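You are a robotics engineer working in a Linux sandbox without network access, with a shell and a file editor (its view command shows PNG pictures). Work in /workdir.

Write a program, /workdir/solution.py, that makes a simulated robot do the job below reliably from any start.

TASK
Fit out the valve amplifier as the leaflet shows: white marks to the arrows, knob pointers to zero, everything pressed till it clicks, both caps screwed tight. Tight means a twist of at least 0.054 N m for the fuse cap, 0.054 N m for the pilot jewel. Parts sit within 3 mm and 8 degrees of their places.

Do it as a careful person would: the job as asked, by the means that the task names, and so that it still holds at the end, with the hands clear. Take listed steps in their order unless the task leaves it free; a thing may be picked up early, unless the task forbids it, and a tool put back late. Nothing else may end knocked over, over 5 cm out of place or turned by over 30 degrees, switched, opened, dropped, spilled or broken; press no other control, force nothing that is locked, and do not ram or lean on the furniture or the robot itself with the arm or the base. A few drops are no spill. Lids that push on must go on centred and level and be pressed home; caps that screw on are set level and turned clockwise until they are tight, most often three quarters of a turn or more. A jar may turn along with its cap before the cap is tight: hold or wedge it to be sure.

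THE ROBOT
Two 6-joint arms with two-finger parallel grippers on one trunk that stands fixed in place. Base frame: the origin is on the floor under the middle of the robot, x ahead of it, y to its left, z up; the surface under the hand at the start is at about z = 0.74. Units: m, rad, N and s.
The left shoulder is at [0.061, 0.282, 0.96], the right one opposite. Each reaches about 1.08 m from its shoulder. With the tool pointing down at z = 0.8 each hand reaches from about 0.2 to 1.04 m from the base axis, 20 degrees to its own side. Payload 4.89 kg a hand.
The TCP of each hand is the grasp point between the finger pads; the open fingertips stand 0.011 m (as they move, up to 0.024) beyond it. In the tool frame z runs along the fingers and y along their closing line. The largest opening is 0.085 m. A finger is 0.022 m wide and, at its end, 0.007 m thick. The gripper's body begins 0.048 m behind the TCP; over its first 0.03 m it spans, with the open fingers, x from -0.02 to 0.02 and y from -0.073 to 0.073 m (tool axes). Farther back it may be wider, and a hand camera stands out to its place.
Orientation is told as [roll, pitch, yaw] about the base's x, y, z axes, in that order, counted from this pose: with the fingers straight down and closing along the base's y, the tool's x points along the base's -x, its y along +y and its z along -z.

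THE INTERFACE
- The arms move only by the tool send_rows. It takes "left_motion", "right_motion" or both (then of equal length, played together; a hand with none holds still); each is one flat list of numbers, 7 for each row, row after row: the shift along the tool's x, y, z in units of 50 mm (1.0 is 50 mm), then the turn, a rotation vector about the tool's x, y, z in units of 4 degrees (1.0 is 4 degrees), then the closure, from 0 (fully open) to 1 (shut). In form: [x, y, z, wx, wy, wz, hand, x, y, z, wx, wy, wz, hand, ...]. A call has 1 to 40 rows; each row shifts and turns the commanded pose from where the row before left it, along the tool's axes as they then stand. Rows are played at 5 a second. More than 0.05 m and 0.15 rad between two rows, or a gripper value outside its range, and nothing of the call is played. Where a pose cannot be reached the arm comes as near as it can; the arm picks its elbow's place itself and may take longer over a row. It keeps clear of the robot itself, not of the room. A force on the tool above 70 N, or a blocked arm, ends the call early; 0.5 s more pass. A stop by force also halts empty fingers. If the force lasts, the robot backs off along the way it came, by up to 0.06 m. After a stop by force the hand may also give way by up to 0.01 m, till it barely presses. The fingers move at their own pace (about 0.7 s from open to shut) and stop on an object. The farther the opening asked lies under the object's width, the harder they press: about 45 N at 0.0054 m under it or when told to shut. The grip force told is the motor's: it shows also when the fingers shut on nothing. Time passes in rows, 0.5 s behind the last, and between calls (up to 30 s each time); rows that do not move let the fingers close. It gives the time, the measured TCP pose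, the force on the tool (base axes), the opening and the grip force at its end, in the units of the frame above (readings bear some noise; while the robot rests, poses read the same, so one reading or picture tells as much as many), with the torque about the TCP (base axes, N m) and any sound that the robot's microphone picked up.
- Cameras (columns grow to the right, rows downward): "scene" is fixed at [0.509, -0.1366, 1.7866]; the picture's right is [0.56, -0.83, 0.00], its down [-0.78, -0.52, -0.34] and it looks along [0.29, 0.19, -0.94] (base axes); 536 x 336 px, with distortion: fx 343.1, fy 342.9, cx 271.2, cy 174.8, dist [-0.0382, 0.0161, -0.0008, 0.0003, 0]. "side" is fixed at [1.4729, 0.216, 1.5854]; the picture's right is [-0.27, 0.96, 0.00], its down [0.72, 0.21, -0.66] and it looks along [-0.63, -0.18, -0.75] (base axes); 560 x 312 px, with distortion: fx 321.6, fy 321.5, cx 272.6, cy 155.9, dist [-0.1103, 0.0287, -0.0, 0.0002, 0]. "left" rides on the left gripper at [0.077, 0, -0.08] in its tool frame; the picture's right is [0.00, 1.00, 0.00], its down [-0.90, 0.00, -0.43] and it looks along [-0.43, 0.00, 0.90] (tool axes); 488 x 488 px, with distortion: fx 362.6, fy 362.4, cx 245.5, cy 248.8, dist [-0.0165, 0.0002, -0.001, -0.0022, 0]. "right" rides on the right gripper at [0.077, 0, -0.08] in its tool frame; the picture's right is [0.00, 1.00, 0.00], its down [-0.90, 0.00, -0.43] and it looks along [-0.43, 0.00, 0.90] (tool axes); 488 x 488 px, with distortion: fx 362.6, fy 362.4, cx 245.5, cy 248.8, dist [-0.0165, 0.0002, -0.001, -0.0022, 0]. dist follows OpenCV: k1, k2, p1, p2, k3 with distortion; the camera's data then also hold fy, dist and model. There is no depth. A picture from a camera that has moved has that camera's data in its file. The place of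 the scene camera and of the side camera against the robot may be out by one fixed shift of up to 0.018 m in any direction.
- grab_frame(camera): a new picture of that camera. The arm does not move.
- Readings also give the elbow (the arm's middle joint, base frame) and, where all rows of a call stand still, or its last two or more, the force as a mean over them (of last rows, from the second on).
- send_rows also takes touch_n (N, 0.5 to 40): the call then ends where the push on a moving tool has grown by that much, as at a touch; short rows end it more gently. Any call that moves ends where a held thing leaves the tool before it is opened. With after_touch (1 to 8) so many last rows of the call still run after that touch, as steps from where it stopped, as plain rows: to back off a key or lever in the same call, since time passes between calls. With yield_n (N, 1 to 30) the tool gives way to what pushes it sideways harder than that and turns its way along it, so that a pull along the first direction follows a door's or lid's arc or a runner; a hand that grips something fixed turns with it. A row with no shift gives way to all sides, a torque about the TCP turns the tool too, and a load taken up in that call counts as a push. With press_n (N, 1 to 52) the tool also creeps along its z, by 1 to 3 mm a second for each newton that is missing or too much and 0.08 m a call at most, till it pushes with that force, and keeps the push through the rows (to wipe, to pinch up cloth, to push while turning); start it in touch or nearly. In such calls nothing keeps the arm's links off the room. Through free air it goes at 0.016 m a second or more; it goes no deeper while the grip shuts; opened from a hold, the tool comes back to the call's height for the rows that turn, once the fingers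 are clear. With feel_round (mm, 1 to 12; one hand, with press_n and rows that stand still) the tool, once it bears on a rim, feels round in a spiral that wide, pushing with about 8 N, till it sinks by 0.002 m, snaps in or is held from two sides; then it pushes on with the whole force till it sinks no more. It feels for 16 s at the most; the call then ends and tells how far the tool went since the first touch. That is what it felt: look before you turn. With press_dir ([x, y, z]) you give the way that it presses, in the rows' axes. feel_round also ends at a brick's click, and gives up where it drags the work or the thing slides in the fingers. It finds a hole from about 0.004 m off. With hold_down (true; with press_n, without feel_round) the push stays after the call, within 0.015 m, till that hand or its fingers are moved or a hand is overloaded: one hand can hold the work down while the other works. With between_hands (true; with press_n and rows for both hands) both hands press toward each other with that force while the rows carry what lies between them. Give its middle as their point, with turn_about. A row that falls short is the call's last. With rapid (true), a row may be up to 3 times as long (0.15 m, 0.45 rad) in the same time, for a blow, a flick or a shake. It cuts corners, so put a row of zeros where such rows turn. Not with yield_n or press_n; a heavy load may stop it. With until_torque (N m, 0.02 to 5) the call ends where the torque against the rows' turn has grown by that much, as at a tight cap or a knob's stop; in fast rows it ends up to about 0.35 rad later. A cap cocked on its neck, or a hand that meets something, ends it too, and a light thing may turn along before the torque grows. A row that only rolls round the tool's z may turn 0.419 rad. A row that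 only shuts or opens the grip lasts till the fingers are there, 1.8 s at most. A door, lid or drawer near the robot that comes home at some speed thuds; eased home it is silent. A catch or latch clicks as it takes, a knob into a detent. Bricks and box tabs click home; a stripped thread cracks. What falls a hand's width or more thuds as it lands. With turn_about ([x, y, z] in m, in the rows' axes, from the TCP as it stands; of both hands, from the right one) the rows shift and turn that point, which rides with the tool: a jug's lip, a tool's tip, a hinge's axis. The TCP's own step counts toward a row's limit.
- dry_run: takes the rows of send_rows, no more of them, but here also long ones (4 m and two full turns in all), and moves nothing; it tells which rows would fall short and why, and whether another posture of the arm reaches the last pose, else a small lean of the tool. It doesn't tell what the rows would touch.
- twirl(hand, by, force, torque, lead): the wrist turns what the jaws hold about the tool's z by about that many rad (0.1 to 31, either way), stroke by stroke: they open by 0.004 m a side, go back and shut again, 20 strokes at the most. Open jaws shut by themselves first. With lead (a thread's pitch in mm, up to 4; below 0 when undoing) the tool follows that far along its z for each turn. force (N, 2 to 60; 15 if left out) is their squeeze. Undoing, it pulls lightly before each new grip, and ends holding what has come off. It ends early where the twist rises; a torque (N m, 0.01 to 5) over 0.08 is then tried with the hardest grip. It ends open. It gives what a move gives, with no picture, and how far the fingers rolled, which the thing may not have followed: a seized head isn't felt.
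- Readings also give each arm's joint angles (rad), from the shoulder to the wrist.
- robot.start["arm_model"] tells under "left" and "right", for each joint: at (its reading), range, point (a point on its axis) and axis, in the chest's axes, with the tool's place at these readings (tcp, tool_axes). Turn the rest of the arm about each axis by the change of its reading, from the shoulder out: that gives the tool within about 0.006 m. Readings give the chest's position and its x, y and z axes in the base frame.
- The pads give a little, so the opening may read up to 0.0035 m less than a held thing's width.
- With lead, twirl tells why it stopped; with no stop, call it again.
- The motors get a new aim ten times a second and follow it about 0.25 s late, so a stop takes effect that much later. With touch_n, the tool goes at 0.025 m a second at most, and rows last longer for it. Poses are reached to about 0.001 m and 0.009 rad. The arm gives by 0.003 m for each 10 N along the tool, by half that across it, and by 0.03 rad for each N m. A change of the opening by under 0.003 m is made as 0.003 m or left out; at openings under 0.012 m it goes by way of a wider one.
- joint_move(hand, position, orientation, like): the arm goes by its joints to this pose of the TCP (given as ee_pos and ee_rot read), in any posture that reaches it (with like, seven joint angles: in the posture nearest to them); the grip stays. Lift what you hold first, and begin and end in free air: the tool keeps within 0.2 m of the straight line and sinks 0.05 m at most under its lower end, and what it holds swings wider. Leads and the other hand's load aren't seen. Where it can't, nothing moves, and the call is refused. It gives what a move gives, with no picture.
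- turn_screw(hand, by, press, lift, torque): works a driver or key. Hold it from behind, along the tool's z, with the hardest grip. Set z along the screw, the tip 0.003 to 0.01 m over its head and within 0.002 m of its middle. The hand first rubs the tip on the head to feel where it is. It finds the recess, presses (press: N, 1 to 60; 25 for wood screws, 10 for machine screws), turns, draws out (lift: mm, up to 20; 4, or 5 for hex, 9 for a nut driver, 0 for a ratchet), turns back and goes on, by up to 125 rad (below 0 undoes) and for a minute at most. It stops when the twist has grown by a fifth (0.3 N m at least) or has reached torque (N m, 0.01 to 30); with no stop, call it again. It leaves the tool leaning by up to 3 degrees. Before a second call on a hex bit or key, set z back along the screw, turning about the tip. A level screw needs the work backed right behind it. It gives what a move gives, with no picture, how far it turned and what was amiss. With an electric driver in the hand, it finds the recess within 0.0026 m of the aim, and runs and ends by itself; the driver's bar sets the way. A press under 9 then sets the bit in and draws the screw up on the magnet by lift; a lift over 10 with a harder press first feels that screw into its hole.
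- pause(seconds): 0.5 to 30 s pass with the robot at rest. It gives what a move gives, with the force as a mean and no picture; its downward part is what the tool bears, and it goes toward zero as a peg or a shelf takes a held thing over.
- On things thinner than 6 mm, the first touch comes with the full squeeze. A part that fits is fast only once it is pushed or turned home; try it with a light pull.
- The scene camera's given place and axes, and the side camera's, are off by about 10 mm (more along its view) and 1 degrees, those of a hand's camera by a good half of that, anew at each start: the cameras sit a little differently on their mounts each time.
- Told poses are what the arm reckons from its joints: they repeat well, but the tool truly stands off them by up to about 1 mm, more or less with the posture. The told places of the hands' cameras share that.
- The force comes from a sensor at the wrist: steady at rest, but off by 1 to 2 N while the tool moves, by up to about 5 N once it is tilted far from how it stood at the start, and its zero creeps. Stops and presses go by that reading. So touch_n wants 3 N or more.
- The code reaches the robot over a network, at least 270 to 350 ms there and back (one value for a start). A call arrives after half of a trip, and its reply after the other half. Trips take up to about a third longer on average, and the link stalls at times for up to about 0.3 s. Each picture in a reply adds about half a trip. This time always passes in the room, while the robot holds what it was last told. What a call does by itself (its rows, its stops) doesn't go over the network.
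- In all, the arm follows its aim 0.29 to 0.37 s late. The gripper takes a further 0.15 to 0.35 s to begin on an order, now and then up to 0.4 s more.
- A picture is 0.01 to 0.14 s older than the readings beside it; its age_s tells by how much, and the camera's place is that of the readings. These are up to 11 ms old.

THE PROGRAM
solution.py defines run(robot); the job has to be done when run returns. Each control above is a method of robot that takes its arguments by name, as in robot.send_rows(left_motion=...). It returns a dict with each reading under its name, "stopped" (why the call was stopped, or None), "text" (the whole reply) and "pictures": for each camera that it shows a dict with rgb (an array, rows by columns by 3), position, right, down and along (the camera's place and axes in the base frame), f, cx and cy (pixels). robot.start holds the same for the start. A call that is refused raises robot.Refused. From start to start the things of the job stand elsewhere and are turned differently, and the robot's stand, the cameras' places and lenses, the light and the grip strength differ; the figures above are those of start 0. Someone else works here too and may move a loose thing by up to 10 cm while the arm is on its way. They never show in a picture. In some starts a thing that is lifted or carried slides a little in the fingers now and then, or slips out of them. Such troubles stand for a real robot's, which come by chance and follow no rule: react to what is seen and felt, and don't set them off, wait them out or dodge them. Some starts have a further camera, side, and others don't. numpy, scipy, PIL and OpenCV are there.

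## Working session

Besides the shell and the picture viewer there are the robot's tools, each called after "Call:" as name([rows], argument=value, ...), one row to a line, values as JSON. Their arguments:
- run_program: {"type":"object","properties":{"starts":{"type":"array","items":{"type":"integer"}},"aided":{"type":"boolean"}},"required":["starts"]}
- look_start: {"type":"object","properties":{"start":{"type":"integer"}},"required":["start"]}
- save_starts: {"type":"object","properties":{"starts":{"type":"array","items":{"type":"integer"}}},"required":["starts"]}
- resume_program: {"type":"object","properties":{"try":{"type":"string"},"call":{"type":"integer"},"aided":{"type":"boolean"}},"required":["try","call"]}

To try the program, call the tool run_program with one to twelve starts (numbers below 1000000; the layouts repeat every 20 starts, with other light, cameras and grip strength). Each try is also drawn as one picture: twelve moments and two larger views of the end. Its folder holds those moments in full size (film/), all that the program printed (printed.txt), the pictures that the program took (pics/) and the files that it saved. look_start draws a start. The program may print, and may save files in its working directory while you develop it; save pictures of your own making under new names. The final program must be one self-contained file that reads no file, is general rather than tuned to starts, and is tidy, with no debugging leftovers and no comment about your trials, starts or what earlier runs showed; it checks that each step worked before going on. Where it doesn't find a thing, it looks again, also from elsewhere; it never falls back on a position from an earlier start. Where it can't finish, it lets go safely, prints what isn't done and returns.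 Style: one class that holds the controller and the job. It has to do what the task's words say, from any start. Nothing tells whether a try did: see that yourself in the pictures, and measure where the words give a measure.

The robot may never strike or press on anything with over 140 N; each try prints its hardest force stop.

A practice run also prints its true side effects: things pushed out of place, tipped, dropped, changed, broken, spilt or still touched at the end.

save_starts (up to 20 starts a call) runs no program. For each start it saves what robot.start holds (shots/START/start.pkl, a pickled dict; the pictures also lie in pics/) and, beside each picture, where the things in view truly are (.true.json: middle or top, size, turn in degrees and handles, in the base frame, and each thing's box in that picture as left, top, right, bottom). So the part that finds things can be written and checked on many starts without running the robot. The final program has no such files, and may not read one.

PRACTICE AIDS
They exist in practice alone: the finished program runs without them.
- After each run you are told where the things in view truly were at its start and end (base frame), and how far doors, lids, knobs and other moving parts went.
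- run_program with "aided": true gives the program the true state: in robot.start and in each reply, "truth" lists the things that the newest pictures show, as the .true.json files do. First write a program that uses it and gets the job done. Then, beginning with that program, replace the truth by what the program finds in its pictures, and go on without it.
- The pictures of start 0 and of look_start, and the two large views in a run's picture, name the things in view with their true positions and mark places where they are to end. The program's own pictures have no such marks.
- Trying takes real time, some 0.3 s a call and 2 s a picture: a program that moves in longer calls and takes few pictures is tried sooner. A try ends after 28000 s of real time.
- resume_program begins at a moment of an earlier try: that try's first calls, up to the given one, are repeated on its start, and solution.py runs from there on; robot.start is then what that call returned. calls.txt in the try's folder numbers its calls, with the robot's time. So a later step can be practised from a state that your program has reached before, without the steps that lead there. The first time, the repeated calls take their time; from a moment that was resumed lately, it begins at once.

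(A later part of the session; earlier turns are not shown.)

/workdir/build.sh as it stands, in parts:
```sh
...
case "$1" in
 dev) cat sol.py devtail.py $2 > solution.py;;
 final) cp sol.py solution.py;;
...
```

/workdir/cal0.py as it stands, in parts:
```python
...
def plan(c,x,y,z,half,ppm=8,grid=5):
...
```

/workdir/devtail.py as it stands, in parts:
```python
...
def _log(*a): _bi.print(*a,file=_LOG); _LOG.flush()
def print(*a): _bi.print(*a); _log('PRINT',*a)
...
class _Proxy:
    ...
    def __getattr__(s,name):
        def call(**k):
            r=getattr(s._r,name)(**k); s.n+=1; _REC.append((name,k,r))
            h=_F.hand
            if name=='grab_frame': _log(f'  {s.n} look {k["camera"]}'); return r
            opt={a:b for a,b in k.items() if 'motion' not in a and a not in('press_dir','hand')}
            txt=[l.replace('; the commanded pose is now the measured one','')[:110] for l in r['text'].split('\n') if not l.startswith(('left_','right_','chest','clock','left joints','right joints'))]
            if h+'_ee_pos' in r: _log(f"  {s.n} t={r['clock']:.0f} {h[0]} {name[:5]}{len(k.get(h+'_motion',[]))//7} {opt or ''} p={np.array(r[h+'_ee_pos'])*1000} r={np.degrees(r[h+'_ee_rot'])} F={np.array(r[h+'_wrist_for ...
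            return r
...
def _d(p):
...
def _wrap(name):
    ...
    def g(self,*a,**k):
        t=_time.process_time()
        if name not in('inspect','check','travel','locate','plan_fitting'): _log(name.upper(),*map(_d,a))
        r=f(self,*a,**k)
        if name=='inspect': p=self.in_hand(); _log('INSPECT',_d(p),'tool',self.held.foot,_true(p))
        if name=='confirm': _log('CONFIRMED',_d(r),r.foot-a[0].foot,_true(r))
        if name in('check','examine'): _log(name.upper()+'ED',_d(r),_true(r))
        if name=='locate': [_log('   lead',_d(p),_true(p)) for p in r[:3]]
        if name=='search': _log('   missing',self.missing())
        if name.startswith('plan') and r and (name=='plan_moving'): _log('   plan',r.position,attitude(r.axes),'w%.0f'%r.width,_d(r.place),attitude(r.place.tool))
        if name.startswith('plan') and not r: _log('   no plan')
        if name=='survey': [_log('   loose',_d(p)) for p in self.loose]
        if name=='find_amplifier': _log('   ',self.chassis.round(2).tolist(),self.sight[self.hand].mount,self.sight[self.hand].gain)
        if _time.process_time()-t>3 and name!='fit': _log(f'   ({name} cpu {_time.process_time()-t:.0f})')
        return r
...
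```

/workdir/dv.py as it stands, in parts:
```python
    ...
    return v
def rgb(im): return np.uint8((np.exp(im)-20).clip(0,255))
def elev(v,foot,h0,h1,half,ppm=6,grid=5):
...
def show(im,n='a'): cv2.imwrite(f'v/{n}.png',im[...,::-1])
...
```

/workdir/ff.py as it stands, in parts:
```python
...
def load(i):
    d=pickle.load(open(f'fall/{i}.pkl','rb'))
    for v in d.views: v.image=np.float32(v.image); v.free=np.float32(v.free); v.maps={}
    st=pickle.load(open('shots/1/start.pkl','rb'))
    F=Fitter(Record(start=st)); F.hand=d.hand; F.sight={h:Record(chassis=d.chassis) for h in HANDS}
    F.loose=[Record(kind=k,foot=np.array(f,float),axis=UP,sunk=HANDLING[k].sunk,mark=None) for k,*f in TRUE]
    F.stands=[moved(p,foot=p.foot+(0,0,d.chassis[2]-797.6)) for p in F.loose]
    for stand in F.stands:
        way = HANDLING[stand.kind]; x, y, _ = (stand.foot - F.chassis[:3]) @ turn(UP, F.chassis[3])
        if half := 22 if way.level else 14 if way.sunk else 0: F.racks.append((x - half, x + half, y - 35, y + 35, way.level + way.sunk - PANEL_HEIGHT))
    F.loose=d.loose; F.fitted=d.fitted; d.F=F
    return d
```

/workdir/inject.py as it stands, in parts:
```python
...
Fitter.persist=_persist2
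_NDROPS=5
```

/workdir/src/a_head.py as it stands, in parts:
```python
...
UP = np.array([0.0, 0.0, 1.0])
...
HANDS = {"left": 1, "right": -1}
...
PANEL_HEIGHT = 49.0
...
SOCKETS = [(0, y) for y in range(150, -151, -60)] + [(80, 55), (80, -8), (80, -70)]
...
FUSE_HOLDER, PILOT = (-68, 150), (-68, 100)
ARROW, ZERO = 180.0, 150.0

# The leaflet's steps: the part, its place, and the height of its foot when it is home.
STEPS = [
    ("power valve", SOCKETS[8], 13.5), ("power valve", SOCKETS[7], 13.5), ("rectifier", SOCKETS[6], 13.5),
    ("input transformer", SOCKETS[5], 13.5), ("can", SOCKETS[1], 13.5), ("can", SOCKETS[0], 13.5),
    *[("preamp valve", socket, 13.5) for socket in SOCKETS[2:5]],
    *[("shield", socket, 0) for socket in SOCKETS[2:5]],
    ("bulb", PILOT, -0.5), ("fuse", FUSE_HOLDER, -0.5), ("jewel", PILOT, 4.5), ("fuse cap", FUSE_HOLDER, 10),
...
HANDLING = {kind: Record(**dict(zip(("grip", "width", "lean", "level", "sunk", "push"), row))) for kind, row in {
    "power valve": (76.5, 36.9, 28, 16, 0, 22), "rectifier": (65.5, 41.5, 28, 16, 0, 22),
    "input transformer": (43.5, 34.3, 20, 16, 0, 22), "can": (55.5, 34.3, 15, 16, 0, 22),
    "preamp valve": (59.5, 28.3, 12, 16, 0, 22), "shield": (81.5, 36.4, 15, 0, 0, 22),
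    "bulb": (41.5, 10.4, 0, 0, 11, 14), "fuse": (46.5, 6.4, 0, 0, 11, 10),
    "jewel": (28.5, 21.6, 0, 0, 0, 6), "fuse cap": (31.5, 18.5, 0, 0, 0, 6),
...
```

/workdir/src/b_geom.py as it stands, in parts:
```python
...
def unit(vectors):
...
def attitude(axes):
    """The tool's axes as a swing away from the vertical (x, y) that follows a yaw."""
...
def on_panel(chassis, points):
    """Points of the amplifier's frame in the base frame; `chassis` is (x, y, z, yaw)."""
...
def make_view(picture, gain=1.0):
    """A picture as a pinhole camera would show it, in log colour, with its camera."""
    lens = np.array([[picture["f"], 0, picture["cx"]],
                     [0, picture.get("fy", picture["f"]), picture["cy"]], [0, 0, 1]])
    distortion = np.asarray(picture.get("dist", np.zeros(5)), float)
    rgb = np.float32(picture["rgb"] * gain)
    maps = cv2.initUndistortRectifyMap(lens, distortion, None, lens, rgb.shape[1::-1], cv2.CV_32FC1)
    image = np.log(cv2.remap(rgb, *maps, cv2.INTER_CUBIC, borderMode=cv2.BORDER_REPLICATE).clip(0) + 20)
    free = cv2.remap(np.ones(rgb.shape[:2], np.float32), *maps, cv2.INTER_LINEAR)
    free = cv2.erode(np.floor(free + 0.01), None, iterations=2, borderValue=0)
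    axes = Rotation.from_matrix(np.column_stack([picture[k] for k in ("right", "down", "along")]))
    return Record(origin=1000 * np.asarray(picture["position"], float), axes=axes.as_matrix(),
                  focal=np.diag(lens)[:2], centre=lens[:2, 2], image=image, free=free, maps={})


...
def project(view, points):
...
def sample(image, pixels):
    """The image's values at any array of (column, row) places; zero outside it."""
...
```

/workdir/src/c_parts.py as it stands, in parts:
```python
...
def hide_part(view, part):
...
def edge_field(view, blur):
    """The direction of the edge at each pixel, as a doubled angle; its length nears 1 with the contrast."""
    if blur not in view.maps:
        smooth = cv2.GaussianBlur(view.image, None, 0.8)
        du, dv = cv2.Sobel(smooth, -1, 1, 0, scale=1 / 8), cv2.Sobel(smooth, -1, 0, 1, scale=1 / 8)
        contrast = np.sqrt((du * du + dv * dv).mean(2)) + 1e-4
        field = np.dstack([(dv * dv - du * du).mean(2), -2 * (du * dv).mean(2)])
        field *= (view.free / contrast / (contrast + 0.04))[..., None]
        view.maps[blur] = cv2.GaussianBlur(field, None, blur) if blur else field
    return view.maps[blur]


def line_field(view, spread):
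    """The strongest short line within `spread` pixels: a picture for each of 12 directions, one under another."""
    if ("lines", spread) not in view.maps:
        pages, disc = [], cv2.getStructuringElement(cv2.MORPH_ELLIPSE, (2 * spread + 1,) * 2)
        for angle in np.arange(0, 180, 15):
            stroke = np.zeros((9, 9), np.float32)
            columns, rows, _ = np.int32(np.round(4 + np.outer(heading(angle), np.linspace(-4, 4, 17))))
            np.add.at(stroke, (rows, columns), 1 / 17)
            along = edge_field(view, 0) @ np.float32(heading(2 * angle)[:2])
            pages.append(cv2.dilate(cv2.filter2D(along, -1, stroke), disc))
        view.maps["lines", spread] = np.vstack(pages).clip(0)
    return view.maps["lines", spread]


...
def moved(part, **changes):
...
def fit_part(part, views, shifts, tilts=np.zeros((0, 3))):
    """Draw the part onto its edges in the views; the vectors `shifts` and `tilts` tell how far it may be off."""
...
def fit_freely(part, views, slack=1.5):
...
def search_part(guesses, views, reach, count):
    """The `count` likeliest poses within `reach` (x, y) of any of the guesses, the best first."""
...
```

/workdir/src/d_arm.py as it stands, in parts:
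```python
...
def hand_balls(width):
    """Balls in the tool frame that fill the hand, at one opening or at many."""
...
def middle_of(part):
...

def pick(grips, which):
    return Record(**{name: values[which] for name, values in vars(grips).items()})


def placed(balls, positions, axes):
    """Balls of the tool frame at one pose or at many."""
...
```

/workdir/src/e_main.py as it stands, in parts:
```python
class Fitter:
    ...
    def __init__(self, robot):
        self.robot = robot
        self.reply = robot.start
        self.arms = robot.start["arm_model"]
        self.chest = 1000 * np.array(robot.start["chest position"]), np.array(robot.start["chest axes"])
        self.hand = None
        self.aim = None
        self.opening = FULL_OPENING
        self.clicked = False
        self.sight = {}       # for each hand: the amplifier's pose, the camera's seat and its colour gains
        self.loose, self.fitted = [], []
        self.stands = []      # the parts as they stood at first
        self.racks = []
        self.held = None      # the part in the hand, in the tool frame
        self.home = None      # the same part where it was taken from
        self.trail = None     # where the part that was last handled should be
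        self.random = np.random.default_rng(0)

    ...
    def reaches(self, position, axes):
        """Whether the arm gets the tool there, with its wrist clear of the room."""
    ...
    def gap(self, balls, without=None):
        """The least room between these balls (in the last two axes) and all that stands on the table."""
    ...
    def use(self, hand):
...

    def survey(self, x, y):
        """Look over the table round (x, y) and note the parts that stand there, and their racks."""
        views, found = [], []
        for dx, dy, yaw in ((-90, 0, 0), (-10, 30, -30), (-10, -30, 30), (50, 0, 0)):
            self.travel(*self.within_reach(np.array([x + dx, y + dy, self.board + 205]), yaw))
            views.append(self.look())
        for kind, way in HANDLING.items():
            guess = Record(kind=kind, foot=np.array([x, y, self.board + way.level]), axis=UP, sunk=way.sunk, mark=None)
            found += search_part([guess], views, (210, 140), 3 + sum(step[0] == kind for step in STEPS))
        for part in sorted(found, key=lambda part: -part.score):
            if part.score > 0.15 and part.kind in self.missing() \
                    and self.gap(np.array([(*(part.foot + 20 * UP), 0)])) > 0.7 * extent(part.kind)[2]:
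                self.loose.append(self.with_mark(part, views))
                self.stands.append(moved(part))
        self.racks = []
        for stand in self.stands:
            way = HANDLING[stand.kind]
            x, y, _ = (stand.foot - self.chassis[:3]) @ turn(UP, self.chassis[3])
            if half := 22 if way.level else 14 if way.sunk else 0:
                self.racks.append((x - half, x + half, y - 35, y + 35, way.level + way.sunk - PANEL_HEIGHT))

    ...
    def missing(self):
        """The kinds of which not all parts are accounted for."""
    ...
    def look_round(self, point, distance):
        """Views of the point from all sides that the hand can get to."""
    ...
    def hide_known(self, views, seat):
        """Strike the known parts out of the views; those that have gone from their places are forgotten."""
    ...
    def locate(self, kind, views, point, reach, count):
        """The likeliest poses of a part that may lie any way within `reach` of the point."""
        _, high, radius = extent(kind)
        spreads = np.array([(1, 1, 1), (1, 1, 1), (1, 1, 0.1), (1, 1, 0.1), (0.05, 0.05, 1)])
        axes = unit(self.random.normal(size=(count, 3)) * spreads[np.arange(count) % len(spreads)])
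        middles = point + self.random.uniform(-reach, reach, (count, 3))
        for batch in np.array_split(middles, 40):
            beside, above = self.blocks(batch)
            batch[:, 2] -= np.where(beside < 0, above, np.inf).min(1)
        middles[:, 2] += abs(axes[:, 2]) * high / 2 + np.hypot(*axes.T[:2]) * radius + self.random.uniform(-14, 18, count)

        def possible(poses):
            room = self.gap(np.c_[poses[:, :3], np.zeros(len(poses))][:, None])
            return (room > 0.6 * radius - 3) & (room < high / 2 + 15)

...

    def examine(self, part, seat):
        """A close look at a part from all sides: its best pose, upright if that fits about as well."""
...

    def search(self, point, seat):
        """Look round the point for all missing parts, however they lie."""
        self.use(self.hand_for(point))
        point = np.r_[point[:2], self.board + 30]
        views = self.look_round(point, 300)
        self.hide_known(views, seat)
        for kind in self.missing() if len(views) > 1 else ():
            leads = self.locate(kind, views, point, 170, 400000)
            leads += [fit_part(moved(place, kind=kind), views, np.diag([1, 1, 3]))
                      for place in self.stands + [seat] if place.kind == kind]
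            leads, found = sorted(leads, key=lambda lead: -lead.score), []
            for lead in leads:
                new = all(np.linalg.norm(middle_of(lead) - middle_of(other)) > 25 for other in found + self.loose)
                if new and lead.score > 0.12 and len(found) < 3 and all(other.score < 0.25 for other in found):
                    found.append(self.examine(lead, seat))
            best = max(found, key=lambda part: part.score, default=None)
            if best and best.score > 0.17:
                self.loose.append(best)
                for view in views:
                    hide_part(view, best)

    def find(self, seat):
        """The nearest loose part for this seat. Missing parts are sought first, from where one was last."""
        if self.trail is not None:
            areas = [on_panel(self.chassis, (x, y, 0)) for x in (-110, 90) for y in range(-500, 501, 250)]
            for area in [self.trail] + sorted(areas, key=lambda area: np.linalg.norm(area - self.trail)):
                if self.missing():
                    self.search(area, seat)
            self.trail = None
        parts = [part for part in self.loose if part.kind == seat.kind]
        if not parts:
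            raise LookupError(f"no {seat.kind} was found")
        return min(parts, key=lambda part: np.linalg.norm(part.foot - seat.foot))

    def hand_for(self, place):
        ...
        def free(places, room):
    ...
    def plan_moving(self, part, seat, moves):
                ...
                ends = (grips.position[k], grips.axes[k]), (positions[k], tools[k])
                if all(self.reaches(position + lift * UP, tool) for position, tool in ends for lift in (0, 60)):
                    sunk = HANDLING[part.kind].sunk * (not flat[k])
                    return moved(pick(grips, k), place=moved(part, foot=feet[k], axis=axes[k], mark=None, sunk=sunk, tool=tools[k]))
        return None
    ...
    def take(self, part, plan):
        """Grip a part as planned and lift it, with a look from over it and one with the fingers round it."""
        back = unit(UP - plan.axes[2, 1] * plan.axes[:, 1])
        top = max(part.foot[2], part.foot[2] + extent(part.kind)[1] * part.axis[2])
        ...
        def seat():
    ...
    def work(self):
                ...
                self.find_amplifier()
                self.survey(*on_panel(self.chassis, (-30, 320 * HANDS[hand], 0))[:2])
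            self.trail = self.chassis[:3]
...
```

View /workdir/v/a.png

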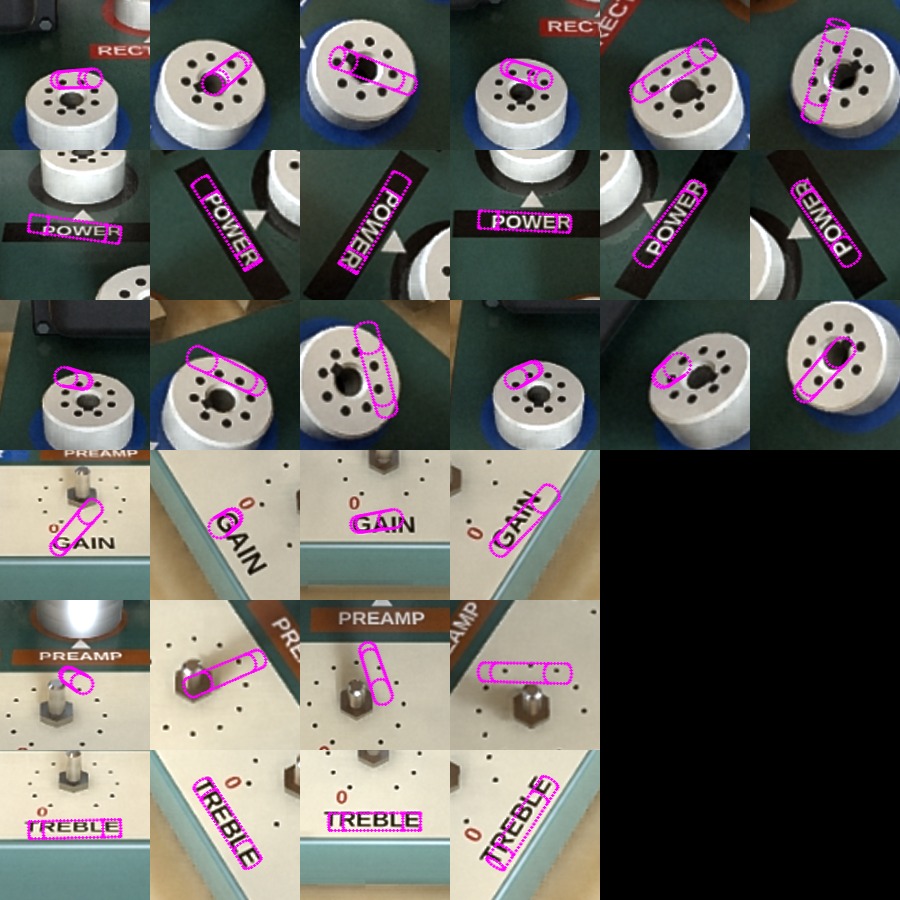

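```bash
cd /workdir && export OMP_NUM_THREADS=1 && python - <<'E'
def sub(f,a,b,n=1):
    s=open(f).read(); assert s.count(a)>=1,(f,a); open(f,'w').write(s.replace(a,b) if n==0 else s.replace(a,b,n))
def between(f,a,b,new):
    s=open(f).read(); i=s.index(a); j=s.index(b,i); open(f,'w').write(s[:i]+new+s[j:])
sub('src/b_geom.py',"image=image, free=free, maps={})","image=image, free=free, stale=None, maps={})")
sub('src/c_parts.py','''        field *= (view.free / contrast / (contrast + 0.04))[..., None]
''','''        field = field / (contrast * (contrast + 0.04))[..., None] - (0 if view.stale is None else view.stale)
        field *= view.free[..., None]
''')
sub('src/c_parts.py','''def line_field(''','''def discount(view, earlier):
    """If one of the earlier views was taken from the same place, let only the edges count that it didn't show."""
    for old in earlier:
        if np.linalg.norm(old.origin - view.origin) < 5 and np.allclose(old.axes, view.axes, atol=0.03):
            rows, columns = np.indices(view.free.shape)
            rays = np.dstack([(np.dstack([columns, rows]) - view.centre) / view.focal, np.ones_like(rows)])
            view.stale, view.maps = sample(edge_field(old, 0), project(old, view.origin + 300 * rays @ view.axes.T)), {}
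    return view.stale is not None


def line_field(''')
f='src/e_main.py'
sub(f,"        self.racks = []\n        self.held","        self.racks = []\n        self.earlier = []     # views of the table before the work, without the parts\n        self.held")
between(f,"    def survey(","        for part in sorted(found, key=lambda part: -part.score):",'''    def area(self, x, y):
        return on_panel(self.sight["right"].chassis, (x, y, 30 - PANEL_HEIGHT))

    def survey(self):
        """Look over this hand's half of the table; note the parts that stand there, and their racks."""
        middle, side = (self.area(x, y * HANDS[self.hand]) for x, y in AREAS)
        self.earlier += self.look_round(middle, 300)
        views, found = self.look_round(side, 300), []
        self.earlier += views
        for kind, way in HANDLING.items():
            guess = Record(kind=kind, foot=np.r_[side[:2], self.board + way.level], axis=UP, sunk=way.sunk, mark=None)
            found += search_part([guess], views, (210, 140), 3 + sum(step[0] == kind for step in STEPS))
''')
sub(f,'''            way = HANDLING[stand.kind]
            x, y, _''','''            for view in self.earlier:
                hide_part(view, stand)
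            way = HANDLING[stand.kind]
            x, y, _''')
sub(f,"self.survey(*on_panel(self.chassis, (-30, 320 * HANDS[hand], 0))[:2])","self.survey()")
between(f,"    def search(","        parts = [part for part in self.loose if part.kind == seat.kind]",'''    def search(self, point, seat):
        """Look round the point for all missing parts, however they lie."""
        self.use(self.hand_for(point))
        views = self.look_round(point, 300)
        self.hide_known(views, seat)
        compared = [view for view in views if discount(view, self.earlier)]
        views, enough = (compared, 0.14) if len(compared) > 1 else (views, 0.22)
        for kind in self.missing() if len(views) > 1 else ():
            leads = self.locate(kind, views, point, (240, 150, 0), 500000)
            leads += [fit_part(moved(place, kind=kind), views, np.diag([1, 1, 3]))
                      for place in self.stands + [seat] if place.kind == kind]
            leads, found = sorted(leads, key=lambda lead: -lead.score), []
            for lead in leads:
                new = all(np.linalg.norm(middle_of(lead) - middle_of(other)) > 25 for other in found + self.loose)
                if new and lead.score > 0.7 * enough and len(found) < 3 and all(other.score < 0.2 for other in found):
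                    part = self.examine(lead, seat)
                    found.append(moved(part, score=np.sqrt(part.score * fit_freely(part, views, 0.5).score)))
            best = max(found, key=lambda part: part.score, default=None)
            if best and best.score > enough:
                self.loose.append(best)
                for view in views:
                    hide_part(view, best)

    def find(self, seat):
        """The nearest loose part for this seat. Missing parts are sought first, from where one was last."""
        if self.trail is not None:
            for areas in (AREAS, FURTHER_AREAS):
                points = [self.area(x, y * side) for x, y in areas for side in (1, -1)]
                for point in sorted(points, key=lambda point: np.linalg.norm(point - self.trail)):
                    if self.missing():
                        self.search(point, seat)
            self.trail = None
''')
sub(f,"middles = point + self.random.uniform(-reach, reach, (count, 3))","middles = point + np.multiply(reach, self.random.uniform(-1, 1, (count, 3)))")
sub('src/a_head.py',"ARROW, ZERO = 180.0, 150.0\n","ARROW, ZERO = 180.0, 150.0\n# The middles of the areas that are searched for parts, on the left; those on the right mirror them.\nAREAS = [(-10, 100), (-20, 330)]\nFURTHER_AREAS = [(-110, 130), (-110, 390), (70, 130), (70, 390), (-20, 600)]\n")
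# approach path
sub(f,'''                if all(self.reaches(position + lift * UP, tool) for position, tool in ends for lift in (0, 60)):
                    sunk''','''                way_in = grips.position[k] + np.outer(range(15, 120, 15), way_out(grips.axes[k]))
                if self.gap(placed(hand_balls(grips.opening[k]), way_in, grips.axes[k])).min() > -1.5 \\
                        and all(self.reaches(position + lift * UP, tool) for position, tool in ends for lift in (0, 60)):
                    sunk''')
sub(f,"back = unit(UP - plan.axes[2, 1] * plan.axes[:, 1])","back = way_out(plan.axes)")
sub('src/d_arm.py',"def pick(",'''def way_out(axes):
    """The steepest way that runs along the faces of the fingers."""
    return unit(UP - axes[2, 1] * axes[:, 1])


def pick(''')
sub('devtail.py',"r=getattr(s._r,name)(**k); s.n+=1;","assert s.n<1150,'call cap'\n            r=getattr(s._r,name)(**k); s.n+=1;")
sub('devtail.py',"if name=='search': _log('   missing',self.missing())","if name=='search': _log('   missing',self.missing(),'last',*map(_d,self.loose[-1:]))")
sub('devtail.py',"if name=='survey': [_log('   loose',_d(p)) for p in self.loose]","if name=='survey' and self.hand=='left': [_log('   loose',_d(p)) for p in self.loose]")
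sub('dv.py',"def rgb(im)","def rgb(im)")
sub('ff.py',"v.maps={}","v.maps={}; v.stale=None")
E
sed -i 's/_NDROPS=5/_NDROPS=4/' inject.py; ./build.sh dev inject.py; cat > t26.py <<'E'
from ff import *
d=load(3); F=d.F; F.fitted=[moved(F.stands[0],foot=on_panel(F.chassis,(*s,13.5))) for s in SOCKETS[6:]]+[moved(F.stands[9],foot=on_panel(F.chassis,(*s,0))) for s in SOCKETS[2:5]]
for fitted in (F.fitted,[]):
  F.fitted=fitted
  for x,y in AREAS+FURTHER_AREAS:
    for h,s in HANDS.items():
        F.hand=h; got=[]; F.travel=lambda p,a: got.append(f"{np.int32(p)}{np.int32(attitude(a))[1:]}".replace('  ',' ')); F.look=lambda:0
        F.look_round(F.area(x,y*s),300)
        if h=='left': print(x,y,*got) if (x,y) in AREAS else print(x,y,len(got))
E
python t26.py
```

```text
-10 100 [700 119 928][-25  0] [801 74 968][ 0 59] [853 74 968][ 0 119] [775 119 968][0 0] [801 164 968][ 0 -59] [853 164 968][  0 -119]
-20 330 [690 349 928][-25  0] [791 304 968][ 0 59] [843 304 968][ 0 119] [765 349 968][0 0] [791 394 968][ 0 -59] [843 394 968][  0 -119]
-110 130 6
-110 390 6
70 130 6
70 390 6
-20 600 6
-10 100 [700 119 928][-25  0] [801 74 968][ 0 59] [853 74 968][ 0 119] [775 119 968][0 0] [801 164 968][ 0 -59] [853 164 968][  0 -119]
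-20 330 [690 349 928][-25  0] [791 304 968][ 0 59] [843 304 968][ 0 119] [765 349 968][0 0] [791 394 968][ 0 -59] [843 394 968][  0 -119]
-110 130 6
-110 390 6
70 130 6
70 390 6
-20 600 6
```

Call:
run_program(starts=[0,1,2,3,4,5,6,7], aided=true)

```text
start 0: the program ran to its end; ended at 1420 s after 682 calls; force stops 0; side effects: none; picture: runs/018_start0/film.png
truly, at the start (base frame, m): mains fuse middle [0.758, 0.335, 0.765], turned -90.0 degrees; rectifier valve middle [0.925, 0.405, 0.802], turned -75.0 degrees; power valve middle [0.925, 0.265, 0.802], turned -75.0 degrees; power valve middle [0.925, 0.335, 0.802], turned -89.0 degrees; can capacitor middle [0.84, 0.265, 0.787], turned -101.0 degrees; can capacitor middle [0.84, 0.405, 0.787], turned -112.0 degrees; input transformer middle [0.84, 0.335, 0.78], turned -96.0 degrees; preamp valve middle [0.925, -0.225, 0.791], turned -95.0 degrees; preamp valve middle [0.925, -0.295, 0.791], turned -113.0 degrees; preamp valve middle [0.925, -0.365, 0.791], turned -113.0 degrees; valve shield middle [0.84, -0.225, 0.791], turned -90.0 degrees; valve shield middle [0.84, -0.295, 0.791], turned -90.0 degrees; valve shield middle [0.84, -0.365, 0.791], turned -90.0 degrees; pilot bulb middle [0.758, 0.265, 0.763], turned -90.0 degrees; fuse cap middle [0.69, 0.37, 0.762], turned -90.0 degrees; pilot jewel middle [0.69, 0.3, 0.764], turned -90.0 degrees
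truly, at the end (base frame, m): mains fuse middle [0.801, 0.347, 0.752], turned -76.0 degrees; rectifier valve middle [0.917, 0.075, 0.848], turned -90.0 degrees; power valve middle [0.917, -0.05, 0.848], turned -90.0 degrees; power valve middle [0.917, 0.012, 0.848], turned -91.0 degrees; can capacitor middle [0.837, 0.11, 0.833], turned -90.0 degrees; can capacitor middle [0.837, 0.17, 0.833], turned -90.0 degrees; input transformer middle [0.837, -0.13, 0.827], turned -91.0 degrees; preamp valve middle [0.837, 0.05, 0.837], turned -89.0 degrees; preamp valve middle [0.837, -0.01, 0.837], turned -90.0 degrees; preamp valve middle [0.836, -0.07, 0.837], turned -91.0 degrees; valve shield middle [0.837, 0.05, 0.84], turned -90.0 degrees; valve shield middle [0.837, -0.01, 0.84], turned -90.0 degrees; valve shield middle [0.837, -0.07, 0.84], turned -90.0 degrees; fuse cap middle [0.69, 0.37, 0.762], turned -90.0 degrees; pilot jewel middle [0.69, 0.3, 0.764], turned -90.0 degrees; red pointer knob middle [0.76, -0.365, 0.759], turned -65.0 degrees
Setback: the preamp valve slipped out of the fingers.
Setback: the bulb slipped out of the fingers.
Setback: the bulb is no longer where it was.
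Setback: the fuse slipped out of the fingers.
Setback: the left hand has no clear way to [702. 159. 765.].
Setback: the fingers did not close on the fuse.
Setback: the left hand has no clear way to [704. 161. 761.].
Stopped: too many setbacks. Not fitted: fuse, jewel, fuse cap, red knob, cream knob, cream knob, black knob

start 1: the program ran to its end; ended at 833 s after 414 calls; force stops 0; side effects: none; picture: runs/018_start1/film.png
truly, at the start (base frame, m): mains fuse middle [0.758, 0.335, 0.765], turned -90.0 degrees; rectifier valve middle [0.925, 0.405, 0.802], turned -75.0 degrees; power valve middle [0.925, 0.265, 0.802], turned -75.0 degrees; power valve middle [0.925, 0.335, 0.802], turned -89.0 degrees; can capacitor middle [0.84, 0.265, 0.787], turned -101.0 degrees; can capacitor middle [0.84, 0.405, 0.787], turned -112.0 degrees; input transformer middle [0.84, 0.335, 0.78], turned -96.0 degrees; preamp valve middle [0.925, -0.225, 0.791], turned -95.0 degrees; preamp valve middle [0.925, -0.295, 0.791], turned -113.0 degrees; preamp valve middle [0.925, -0.365, 0.791], turned -113.0 degrees; valve shield middle [0.84, -0.225, 0.791], turned -90.0 degrees; valve shield middle [0.84, -0.295, 0.791], turned -90.0 degrees; valve shield middle [0.84, -0.365, 0.791], turned -90.0 degrees; pilot bulb middle [0.758, 0.265, 0.763], turned -90.0 degrees; fuse cap middle [0.69, 0.37, 0.762], turned -90.0 degrees; pilot jewel middle [0.69, 0.3, 0.764], turned -90.0 degrees
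truly, at the end (base frame, m): rectifier valve middle [0.916, 0.075, 0.848], turned -90.0 degrees; power valve middle [0.916, -0.05, 0.849], turned -90.0 degrees; power valve middle [0.916, 0.012, 0.848], turned -90.0 degrees; can capacitor middle [0.837, 0.11, 0.833], turned -91.0 degrees; can capacitor middle [0.837, 0.17, 0.833], turned -87.0 degrees; input transformer middle [0.837, -0.13, 0.827], turned -88.0 degrees; preamp valve middle [0.837, 0.05, 0.837], turned -90.0 degrees; preamp valve middle [0.837, -0.01, 0.837], turned -90.0 degrees; preamp valve middle [0.882, -0.202, 0.764], turned 136.0 degrees; valve shield middle [0.836, -0.225, 0.791], turned -90.0 degrees; valve shield middle [0.84, -0.295, 0.791], turned -90.0 degrees; valve shield middle [0.84, -0.365, 0.791], turned -90.0 degrees; pilot bulb middle [0.758, 0.265, 0.763], turned -90.0 degrees; fuse cap middle [0.69, 0.37, 0.762], turned -90.0 degrees; pilot jewel middle [0.69, 0.3, 0.764], turned -90.0 degrees; red pointer knob middle [0.76, -0.365, 0.759], turned -65.0 degrees
Setback: the preamp valve slipped out of the fingers.
Setback: the fingers met something on their way to the preamp valve.
Setback: the fingers met something on their way to the preamp valve.
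Setback: the fingers met something on their way to the preamp valve.
Stopped: too many setbacks. Not fitted: preamp valve, shield, shield, shield, bulb, fuse, jewel, fuse cap, red knob, cream knob, cream knob, black knob

start 2: the program ran to its end; ended at 1540 s after 772 calls; force stops 0; side effects: none; picture: runs/018_start2/film.png
truly, at the start (base frame, m): mains fuse middle [0.758, 0.335, 0.765], turned -90.0 degrees; rectifier valve middle [0.925, 0.405, 0.802], turned -75.0 degrees; power valve middle [0.925, 0.265, 0.802], turned -75.0 degrees; power valve middle [0.925, 0.335, 0.802], turned -89.0 degrees; can capacitor middle [0.84, 0.265, 0.787], turned -101.0 degrees; can capacitor middle [0.84, 0.405, 0.787], turned -112.0 degrees; input transformer middle [0.84, 0.335, 0.78], turned -96.0 degrees; preamp valve middle [0.925, -0.225, 0.791], turned -95.0 degrees; preamp valve middle [0.925, -0.295, 0.791], turned -113.0 degrees; preamp valve middle [0.925, -0.365, 0.791], turned -113.0 degrees; valve shield middle [0.84, -0.225, 0.791], turned -90.0 degrees; valve shield middle [0.84, -0.295, 0.791], turned -90.0 degrees; valve shield middle [0.84, -0.365, 0.791], turned -90.0 degrees; pilot bulb middle [0.758, 0.265, 0.763], turned -90.0 degrees; fuse cap middle [0.69, 0.37, 0.762], turned -90.0 degrees; pilot jewel middle [0.69, 0.3, 0.764], turned -90.0 degrees
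truly, at the end (base frame, m): rectifier valve middle [0.917, 0.075, 0.849], turned -90.0 degrees; power valve middle [0.917, -0.05, 0.848], turned -89.0 degrees; power valve middle [0.917, 0.012, 0.849], turned -89.0 degrees; can capacitor middle [0.838, 0.11, 0.834], turned -91.0 degrees; can capacitor middle [0.838, 0.17, 0.833], turned -89.0 degrees; input transformer middle [0.837, -0.13, 0.827], turned -89.0 degrees; preamp valve middle [0.837, 0.05, 0.837], turned -90.0 degrees; preamp valve middle [0.837, -0.01, 0.837], turned -90.0 degrees; preamp valve middle [0.838, -0.07, 0.837], turned -89.0 degrees; valve shield middle [0.837, 0.05, 0.84], turned -90.0 degrees; valve shield middle [0.837, -0.01, 0.84], turned -90.0 degrees; valve shield middle [0.837, -0.07, 0.84], turned -35.0 degrees; fuse cap middle [0.769, 0.17, 0.821], turned -90.0 degrees; pilot jewel middle [0.769, 0.12, 0.817], turned -89.0 degrees; red pointer knob middle [0.769, 0.06, 0.81], turned -90.0 degrees; cream pointer knob middle [0.769, 0.0, 0.81], turned -90.0 degrees
Setback: the shield slipped out of the fingers.
Setback: the jewel slipped out of the fingers.
Setback: the fuse cap slipped out of the fingers.
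Setback: the cream knob slipped out of the fingers.
The amplifier is fitted out.

start 3: the program ran to its end; ended at 1630 s after 792 calls; force stops 0; side effects: none; picture: runs/018_start3/film.png
truly, at the start (base frame, m): mains fuse middle [0.758, 0.335, 0.765], turned -90.0 degrees; rectifier valve middle [0.925, 0.405, 0.802], turned -75.0 degrees; power valve middle [0.925, 0.265, 0.802], turned -75.0 degrees; power valve middle [0.925, 0.335, 0.802], turned -89.0 degrees; can capacitor middle [0.84, 0.265, 0.787], turned -101.0 degrees; can capacitor middle [0.84, 0.405, 0.787], turned -112.0 degrees; input transformer middle [0.84, 0.335, 0.78], turned -96.0 degrees; preamp valve middle [0.925, -0.225, 0.791], turned -95.0 degrees; preamp valve middle [0.925, -0.295, 0.791], turned -113.0 degrees; preamp valve middle [0.925, -0.365, 0.791], turned -113.0 degrees; valve shield middle [0.84, -0.225, 0.791], turned -90.0 degrees; valve shield middle [0.84, -0.295, 0.791], turned -90.0 degrees; valve shield middle [0.84, -0.365, 0.791], turned -90.0 degrees; pilot bulb middle [0.758, 0.265, 0.763], turned -90.0 degrees; fuse cap middle [0.69, 0.37, 0.762], turned -90.0 degrees; pilot jewel middle [0.69, 0.3, 0.764], turned -90.0 degrees
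truly, at the end (base frame, m): rectifier valve middle [0.914, 0.083, 0.849], turned -91.0 degrees; power valve middle [0.912, -0.042, 0.848], turned -89.0 degrees; power valve middle [0.912, 0.02, 0.848], turned -91.0 degrees; can capacitor middle [0.835, 0.119, 0.833], turned -92.0 degrees; can capacitor middle [0.835, 0.179, 0.833], turned -91.0 degrees; input transformer middle [0.831, -0.121, 0.827], turned -93.0 degrees; preamp valve middle [0.834, 0.059, 0.837], turned -88.0 degrees; preamp valve middle [0.833, -0.001, 0.837], turned -90.0 degrees; preamp valve middle [0.832, -0.061, 0.837], turned -91.0 degrees; valve shield middle [0.833, 0.059, 0.84], turned -91.0 degrees; valve shield middle [0.833, -0.001, 0.84], turned -90.0 degrees; valve shield middle [0.832, -0.061, 0.84], turned -91.0 degrees; pilot bulb middle [0.766, 0.13, 0.812], turned -91.0 degrees; fuse cap middle [0.689, 0.375, 0.762], turned -90.0 degrees; pilot jewel middle [0.72, 0.254, 0.764], turned -90.0 degrees; red pointer knob middle [0.758, -0.36, 0.759], turned -65.0 degrees
Setback: the power valve slipped out of the fingers.
Setback: the can slipped out of the fingers.
Setback: the jewel slipped out of the fingers.
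Setback: the jewel would not sit on its thread.
Setback: the jewel would not sit on its thread.
Setback: the jewel would not sit on its thread.
Stopped: too many setbacks. Not fitted: jewel, fuse cap, red knob, cream knob, cream knob, black knob

start 4: the program did not end by itself; ended at 1034 s after 457 calls; force stops 0; side effects: none; picture: runs/018_start4/film.png
truly, at the start (base frame, m): mains fuse middle [0.758, 0.335, 0.765], turned -90.0 degrees; rectifier valve middle [0.925, 0.405, 0.802], turned -75.0 degrees; power valve middle [0.925, 0.265, 0.802], turned -75.0 degrees; power valve middle [0.925, 0.335, 0.802], turned -89.0 degrees; can capacitor middle [0.84, 0.265, 0.787], turned -101.0 degrees; can capacitor middle [0.84, 0.405, 0.787], turned -112.0 degrees; input transformer middle [0.84, 0.335, 0.78], turned -96.0 degrees; preamp valve middle [0.925, -0.225, 0.791], turned -95.0 degrees; preamp valve middle [0.925, -0.295, 0.791], turned -113.0 degrees; preamp valve middle [0.925, -0.365, 0.791], turned -113.0 degrees; valve shield middle [0.84, -0.225, 0.791], turned -90.0 degrees; valve shield middle [0.84, -0.295, 0.791], turned -90.0 degrees; valve shield middle [0.84, -0.365, 0.791], turned -90.0 degrees; pilot bulb middle [0.758, 0.265, 0.763], turned -90.0 degrees; fuse cap middle [0.69, 0.37, 0.762], turned -90.0 degrees; pilot jewel middle [0.69, 0.3, 0.764], turned -90.0 degrees
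truly, at the end (base frame, m): mains fuse middle [0.758, 0.335, 0.765], turned -90.0 degrees; rectifier valve middle [0.917, 0.075, 0.848], turned -91.0 degrees; power valve middle [0.917, -0.05, 0.849], turned -90.0 degrees; power valve middle [0.917, 0.011, 0.849], turned -90.0 degrees; can capacitor middle [0.844, 0.307, 0.782], turned 177.0 degrees; can capacitor middle [0.84, 0.405, 0.787], turned -112.0 degrees; input transformer middle [0.805, 0.233, 0.776], turned -70.0 degrees; preamp valve middle [0.925, -0.225, 0.791], turned -95.0 degrees; preamp valve middle [0.925, -0.295, 0.791], turned -113.0 degrees; preamp valve middle [0.925, -0.365, 0.791], turned -113.0 degrees; valve shield middle [0.84, -0.225, 0.791], turned -90.0 degrees; valve shield middle [0.84, -0.295, 0.791], turned -90.0 degrees; valve shield middle [0.84, -0.365, 0.791], turned -90.0 degrees; pilot bulb middle [0.758, 0.265, 0.763], turned -90.0 degrees; fuse cap middle [0.69, 0.37, 0.762], turned -90.0 degrees; pilot jewel middle [0.69, 0.3, 0.764], turned -90.0 degrees
Setback: the input transformer slipped out of the fingers.
Setback: the fingers met something on their way to the input transformer.

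start 5: the program ran to its end; ended at 1219 s after 551 calls; force stops 0; side effects: none; picture: runs/018_start5/film.png
truly, at the start (base frame, m): mains fuse middle [0.758, 0.335, 0.765], turned -90.0 degrees; rectifier valve middle [0.925, 0.405, 0.802], turned -75.0 degrees; power valve middle [0.925, 0.265, 0.802], turned -75.0 degrees; power valve middle [0.925, 0.335, 0.802], turned -89.0 degrees; can capacitor middle [0.84, 0.265, 0.787], turned -101.0 degrees; can capacitor middle [0.84, 0.405, 0.787], turned -112.0 degrees; input transformer middle [0.84, 0.335, 0.78], turned -96.0 degrees; preamp valve middle [0.925, -0.225, 0.791], turned -95.0 degrees; preamp valve middle [0.925, -0.295, 0.791], turned -113.0 degrees; preamp valve middle [0.925, -0.365, 0.791], turned -113.0 degrees; valve shield middle [0.84, -0.225, 0.791], turned -90.0 degrees; valve shield middle [0.84, -0.295, 0.791], turned -90.0 degrees; valve shield middle [0.84, -0.365, 0.791], turned -90.0 degrees; pilot bulb middle [0.758, 0.265, 0.763], turned -90.0 degrees; fuse cap middle [0.69, 0.37, 0.762], turned -90.0 degrees; pilot jewel middle [0.69, 0.3, 0.764], turned -90.0 degrees
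truly, at the end (base frame, m): rectifier valve middle [0.917, 0.075, 0.848], turned -90.0 degrees; power valve middle [0.917, -0.05, 0.848], turned -90.0 degrees; power valve middle [0.918, 0.012, 0.849], turned -91.0 degrees; can capacitor middle [0.837, 0.11, 0.834], turned -90.0 degrees; can capacitor middle [0.837, 0.17, 0.833], turned -89.0 degrees; input transformer middle [0.837, -0.13, 0.827], turned -89.0 degrees; preamp valve middle [0.837, 0.05, 0.837], turned -90.0 degrees; preamp valve middle [0.876, -0.347, 0.764], turned 145.0 degrees; preamp valve middle [0.925, -0.365, 0.791], turned -113.0 degrees; valve shield middle [0.84, -0.225, 0.791], turned -90.0 degrees; valve shield middle [0.84, -0.295, 0.791], turned -90.0 degrees; valve shield middle [0.827, -0.386, 0.791], turned -92.0 degrees; pilot bulb middle [0.758, 0.265, 0.763], turned -90.0 degrees; fuse cap middle [0.69, 0.37, 0.762], turned -90.0 degrees; pilot jewel middle [0.69, 0.3, 0.764], turned -90.0 degrees; red pointer knob middle [0.76, -0.365, 0.759], turned -65.0 degrees
Setback: the power valve slipped out of the fingers.
Setback: the power valve slipped out of the fingers.
Setback: the preamp valve slipped out of the fingers.
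Setback: the fingers met something on their way to the preamp valve.
Setback: the right hand has no clear way to [ 685. -110.  796.].
Setback: the right hand has no clear way to [ 682. -107.  795.].
Stopped: too many setbacks. Not fitted: preamp valve, preamp valve, shield, shield, shield, bulb, fuse, jewel, fuse cap, red knob, cream knob, cream knob, black knob

start 6: the program ran to its end; ended at 2244 s after 1031 calls; force stops 0; side effects: none; picture: runs/018_start6/film.png
truly, at the start (base frame, m): mains fuse middle [0.758, 0.335, 0.765], turned -90.0 degrees; rectifier valve middle [0.925, 0.405, 0.802], turned -75.0 degrees; power valve middle [0.925, 0.265, 0.802], turned -75.0 degrees; power valve middle [0.925, 0.335, 0.802], turned -89.0 degrees; can capacitor middle [0.84, 0.265, 0.787], turned -101.0 degrees; can capacitor middle [0.84, 0.405, 0.787], turned -112.0 degrees; input transformer middle [0.84, 0.335, 0.78], turned -96.0 degrees; preamp valve middle [0.925, -0.225, 0.791], turned -95.0 degrees; preamp valve middle [0.925, -0.295, 0.791], turned -113.0 degrees; preamp valve middle [0.925, -0.365, 0.791], turned -113.0 degrees; valve shield middle [0.84, -0.225, 0.791], turned -90.0 degrees; valve shield middle [0.84, -0.295, 0.791], turned -90.0 degrees; valve shield middle [0.84, -0.365, 0.791], turned -90.0 degrees; pilot bulb middle [0.758, 0.265, 0.763], turned -90.0 degrees; fuse cap middle [0.69, 0.37, 0.762], turned -90.0 degrees; pilot jewel middle [0.69, 0.3, 0.764], turned -90.0 degrees
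truly, at the end (base frame, m): rectifier valve middle [0.917, 0.075, 0.848], turned -90.0 degrees; power valve middle [0.917, -0.05, 0.849], turned -90.0 degrees; power valve middle [0.917, 0.012, 0.848], turned -90.0 degrees; can capacitor middle [0.838, 0.11, 0.834], turned -91.0 degrees; can capacitor middle [0.837, 0.17, 0.834], turned -89.0 degrees; input transformer middle [0.837, -0.13, 0.827], turned -91.0 degrees; preamp valve middle [0.837, 0.05, 0.837], turned -90.0 degrees; preamp valve middle [0.837, -0.01, 0.837], turned -90.0 degrees; preamp valve middle [0.838, -0.07, 0.837], turned -88.0 degrees; valve shield middle [0.837, 0.05, 0.84], turned 24.0 degrees; valve shield middle [0.837, -0.01, 0.84], turned -89.0 degrees; valve shield middle [0.837, -0.07, 0.84], turned -90.0 degrees; fuse cap middle [0.769, 0.17, 0.821], turned -90.0 degrees; pilot jewel middle [0.769, 0.12, 0.817], turned -90.0 degrees; red pointer knob middle [0.769, 0.06, 0.81], turned -90.0 degrees; cream pointer knob middle [0.769, 0.0, 0.81], turned -90.0 degrees
Setback: the power valve slipped out of the fingers.
Setback: the fingers met something on their way to the power valve.
Setback: the preamp valve slipped out of the fingers.
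Setback: the fingers met something on their way to the preamp valve.
Setback: the fingers met something on their way to the preamp valve.
Setback: the fuse slipped out of the fingers.
Setback: the cream knob slipped out of the fingers.
The amplifier is fitted out.

start 7: the program ran to its end; ended at 1524 s after 746 calls; force stops 0; side effects: none; picture: runs/018_start7/film.png
truly, at the start (base frame, m): mains fuse middle [0.758, 0.335, 0.765], turned -90.0 degrees; rectifier valve middle [0.925, 0.405, 0.802], turned -75.0 degrees; power valve middle [0.925, 0.265, 0.802], turned -75.0 degrees; power valve middle [0.925, 0.335, 0.802], turned -89.0 degrees; can capacitor middle [0.84, 0.265, 0.787], turned -101.0 degrees; can capacitor middle [0.84, 0.405, 0.787], turned -112.0 degrees; input transformer middle [0.84, 0.335, 0.78], turned -96.0 degrees; preamp valve middle [0.925, -0.225, 0.791], turned -95.0 degrees; preamp valve middle [0.925, -0.295, 0.791], turned -113.0 degrees; preamp valve middle [0.925, -0.365, 0.791], turned -113.0 degrees; valve shield middle [0.84, -0.225, 0.791], turned -90.0 degrees; valve shield middle [0.84, -0.295, 0.791], turned -90.0 degrees; valve shield middle [0.84, -0.365, 0.791], turned -90.0 degrees; pilot bulb middle [0.758, 0.265, 0.763], turned -90.0 degrees; fuse cap middle [0.69, 0.37, 0.762], turned -90.0 degrees; pilot jewel middle [0.69, 0.3, 0.764], turned -90.0 degrees
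truly, at the end (base frame, m): rectifier valve middle [0.917, 0.075, 0.849], turned -90.0 degrees; power valve middle [0.916, -0.05, 0.848], turned -90.0 degrees; power valve middle [0.917, 0.012, 0.848], turned -90.0 degrees; can capacitor middle [0.839, 0.11, 0.835], turned -92.0 degrees; can capacitor middle [0.836, 0.17, 0.833], turned -87.0 degrees; input transformer middle [0.837, -0.13, 0.827], turned -88.0 degrees; preamp valve middle [0.837, 0.05, 0.837], turned -91.0 degrees; preamp valve middle [0.837, -0.01, 0.837], turned -90.0 degrees; preamp valve middle [0.837, -0.07, 0.837], turned -90.0 degrees; valve shield middle [0.837, 0.05, 0.84], turned -90.0 degrees; valve shield middle [0.837, -0.01, 0.84], turned -89.0 degrees; valve shield middle [0.837, -0.07, 0.84], turned -90.0 degrees; fuse cap middle [0.769, 0.17, 0.821], turned -90.0 degrees; pilot jewel middle [0.769, 0.12, 0.817], turned -90.0 degrees; red pointer knob middle [0.769, 0.06, 0.81], turned -91.0 degrees; cream pointer knob middle [0.769, 0.0, 0.81], turned -91.0 degrees
Setback: the shield slipped out of the fingers.
Setback: the bulb slipped out of the fingers.
Setback: the black knob slipped out of the fingers.
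The amplifier is fitted out.
```

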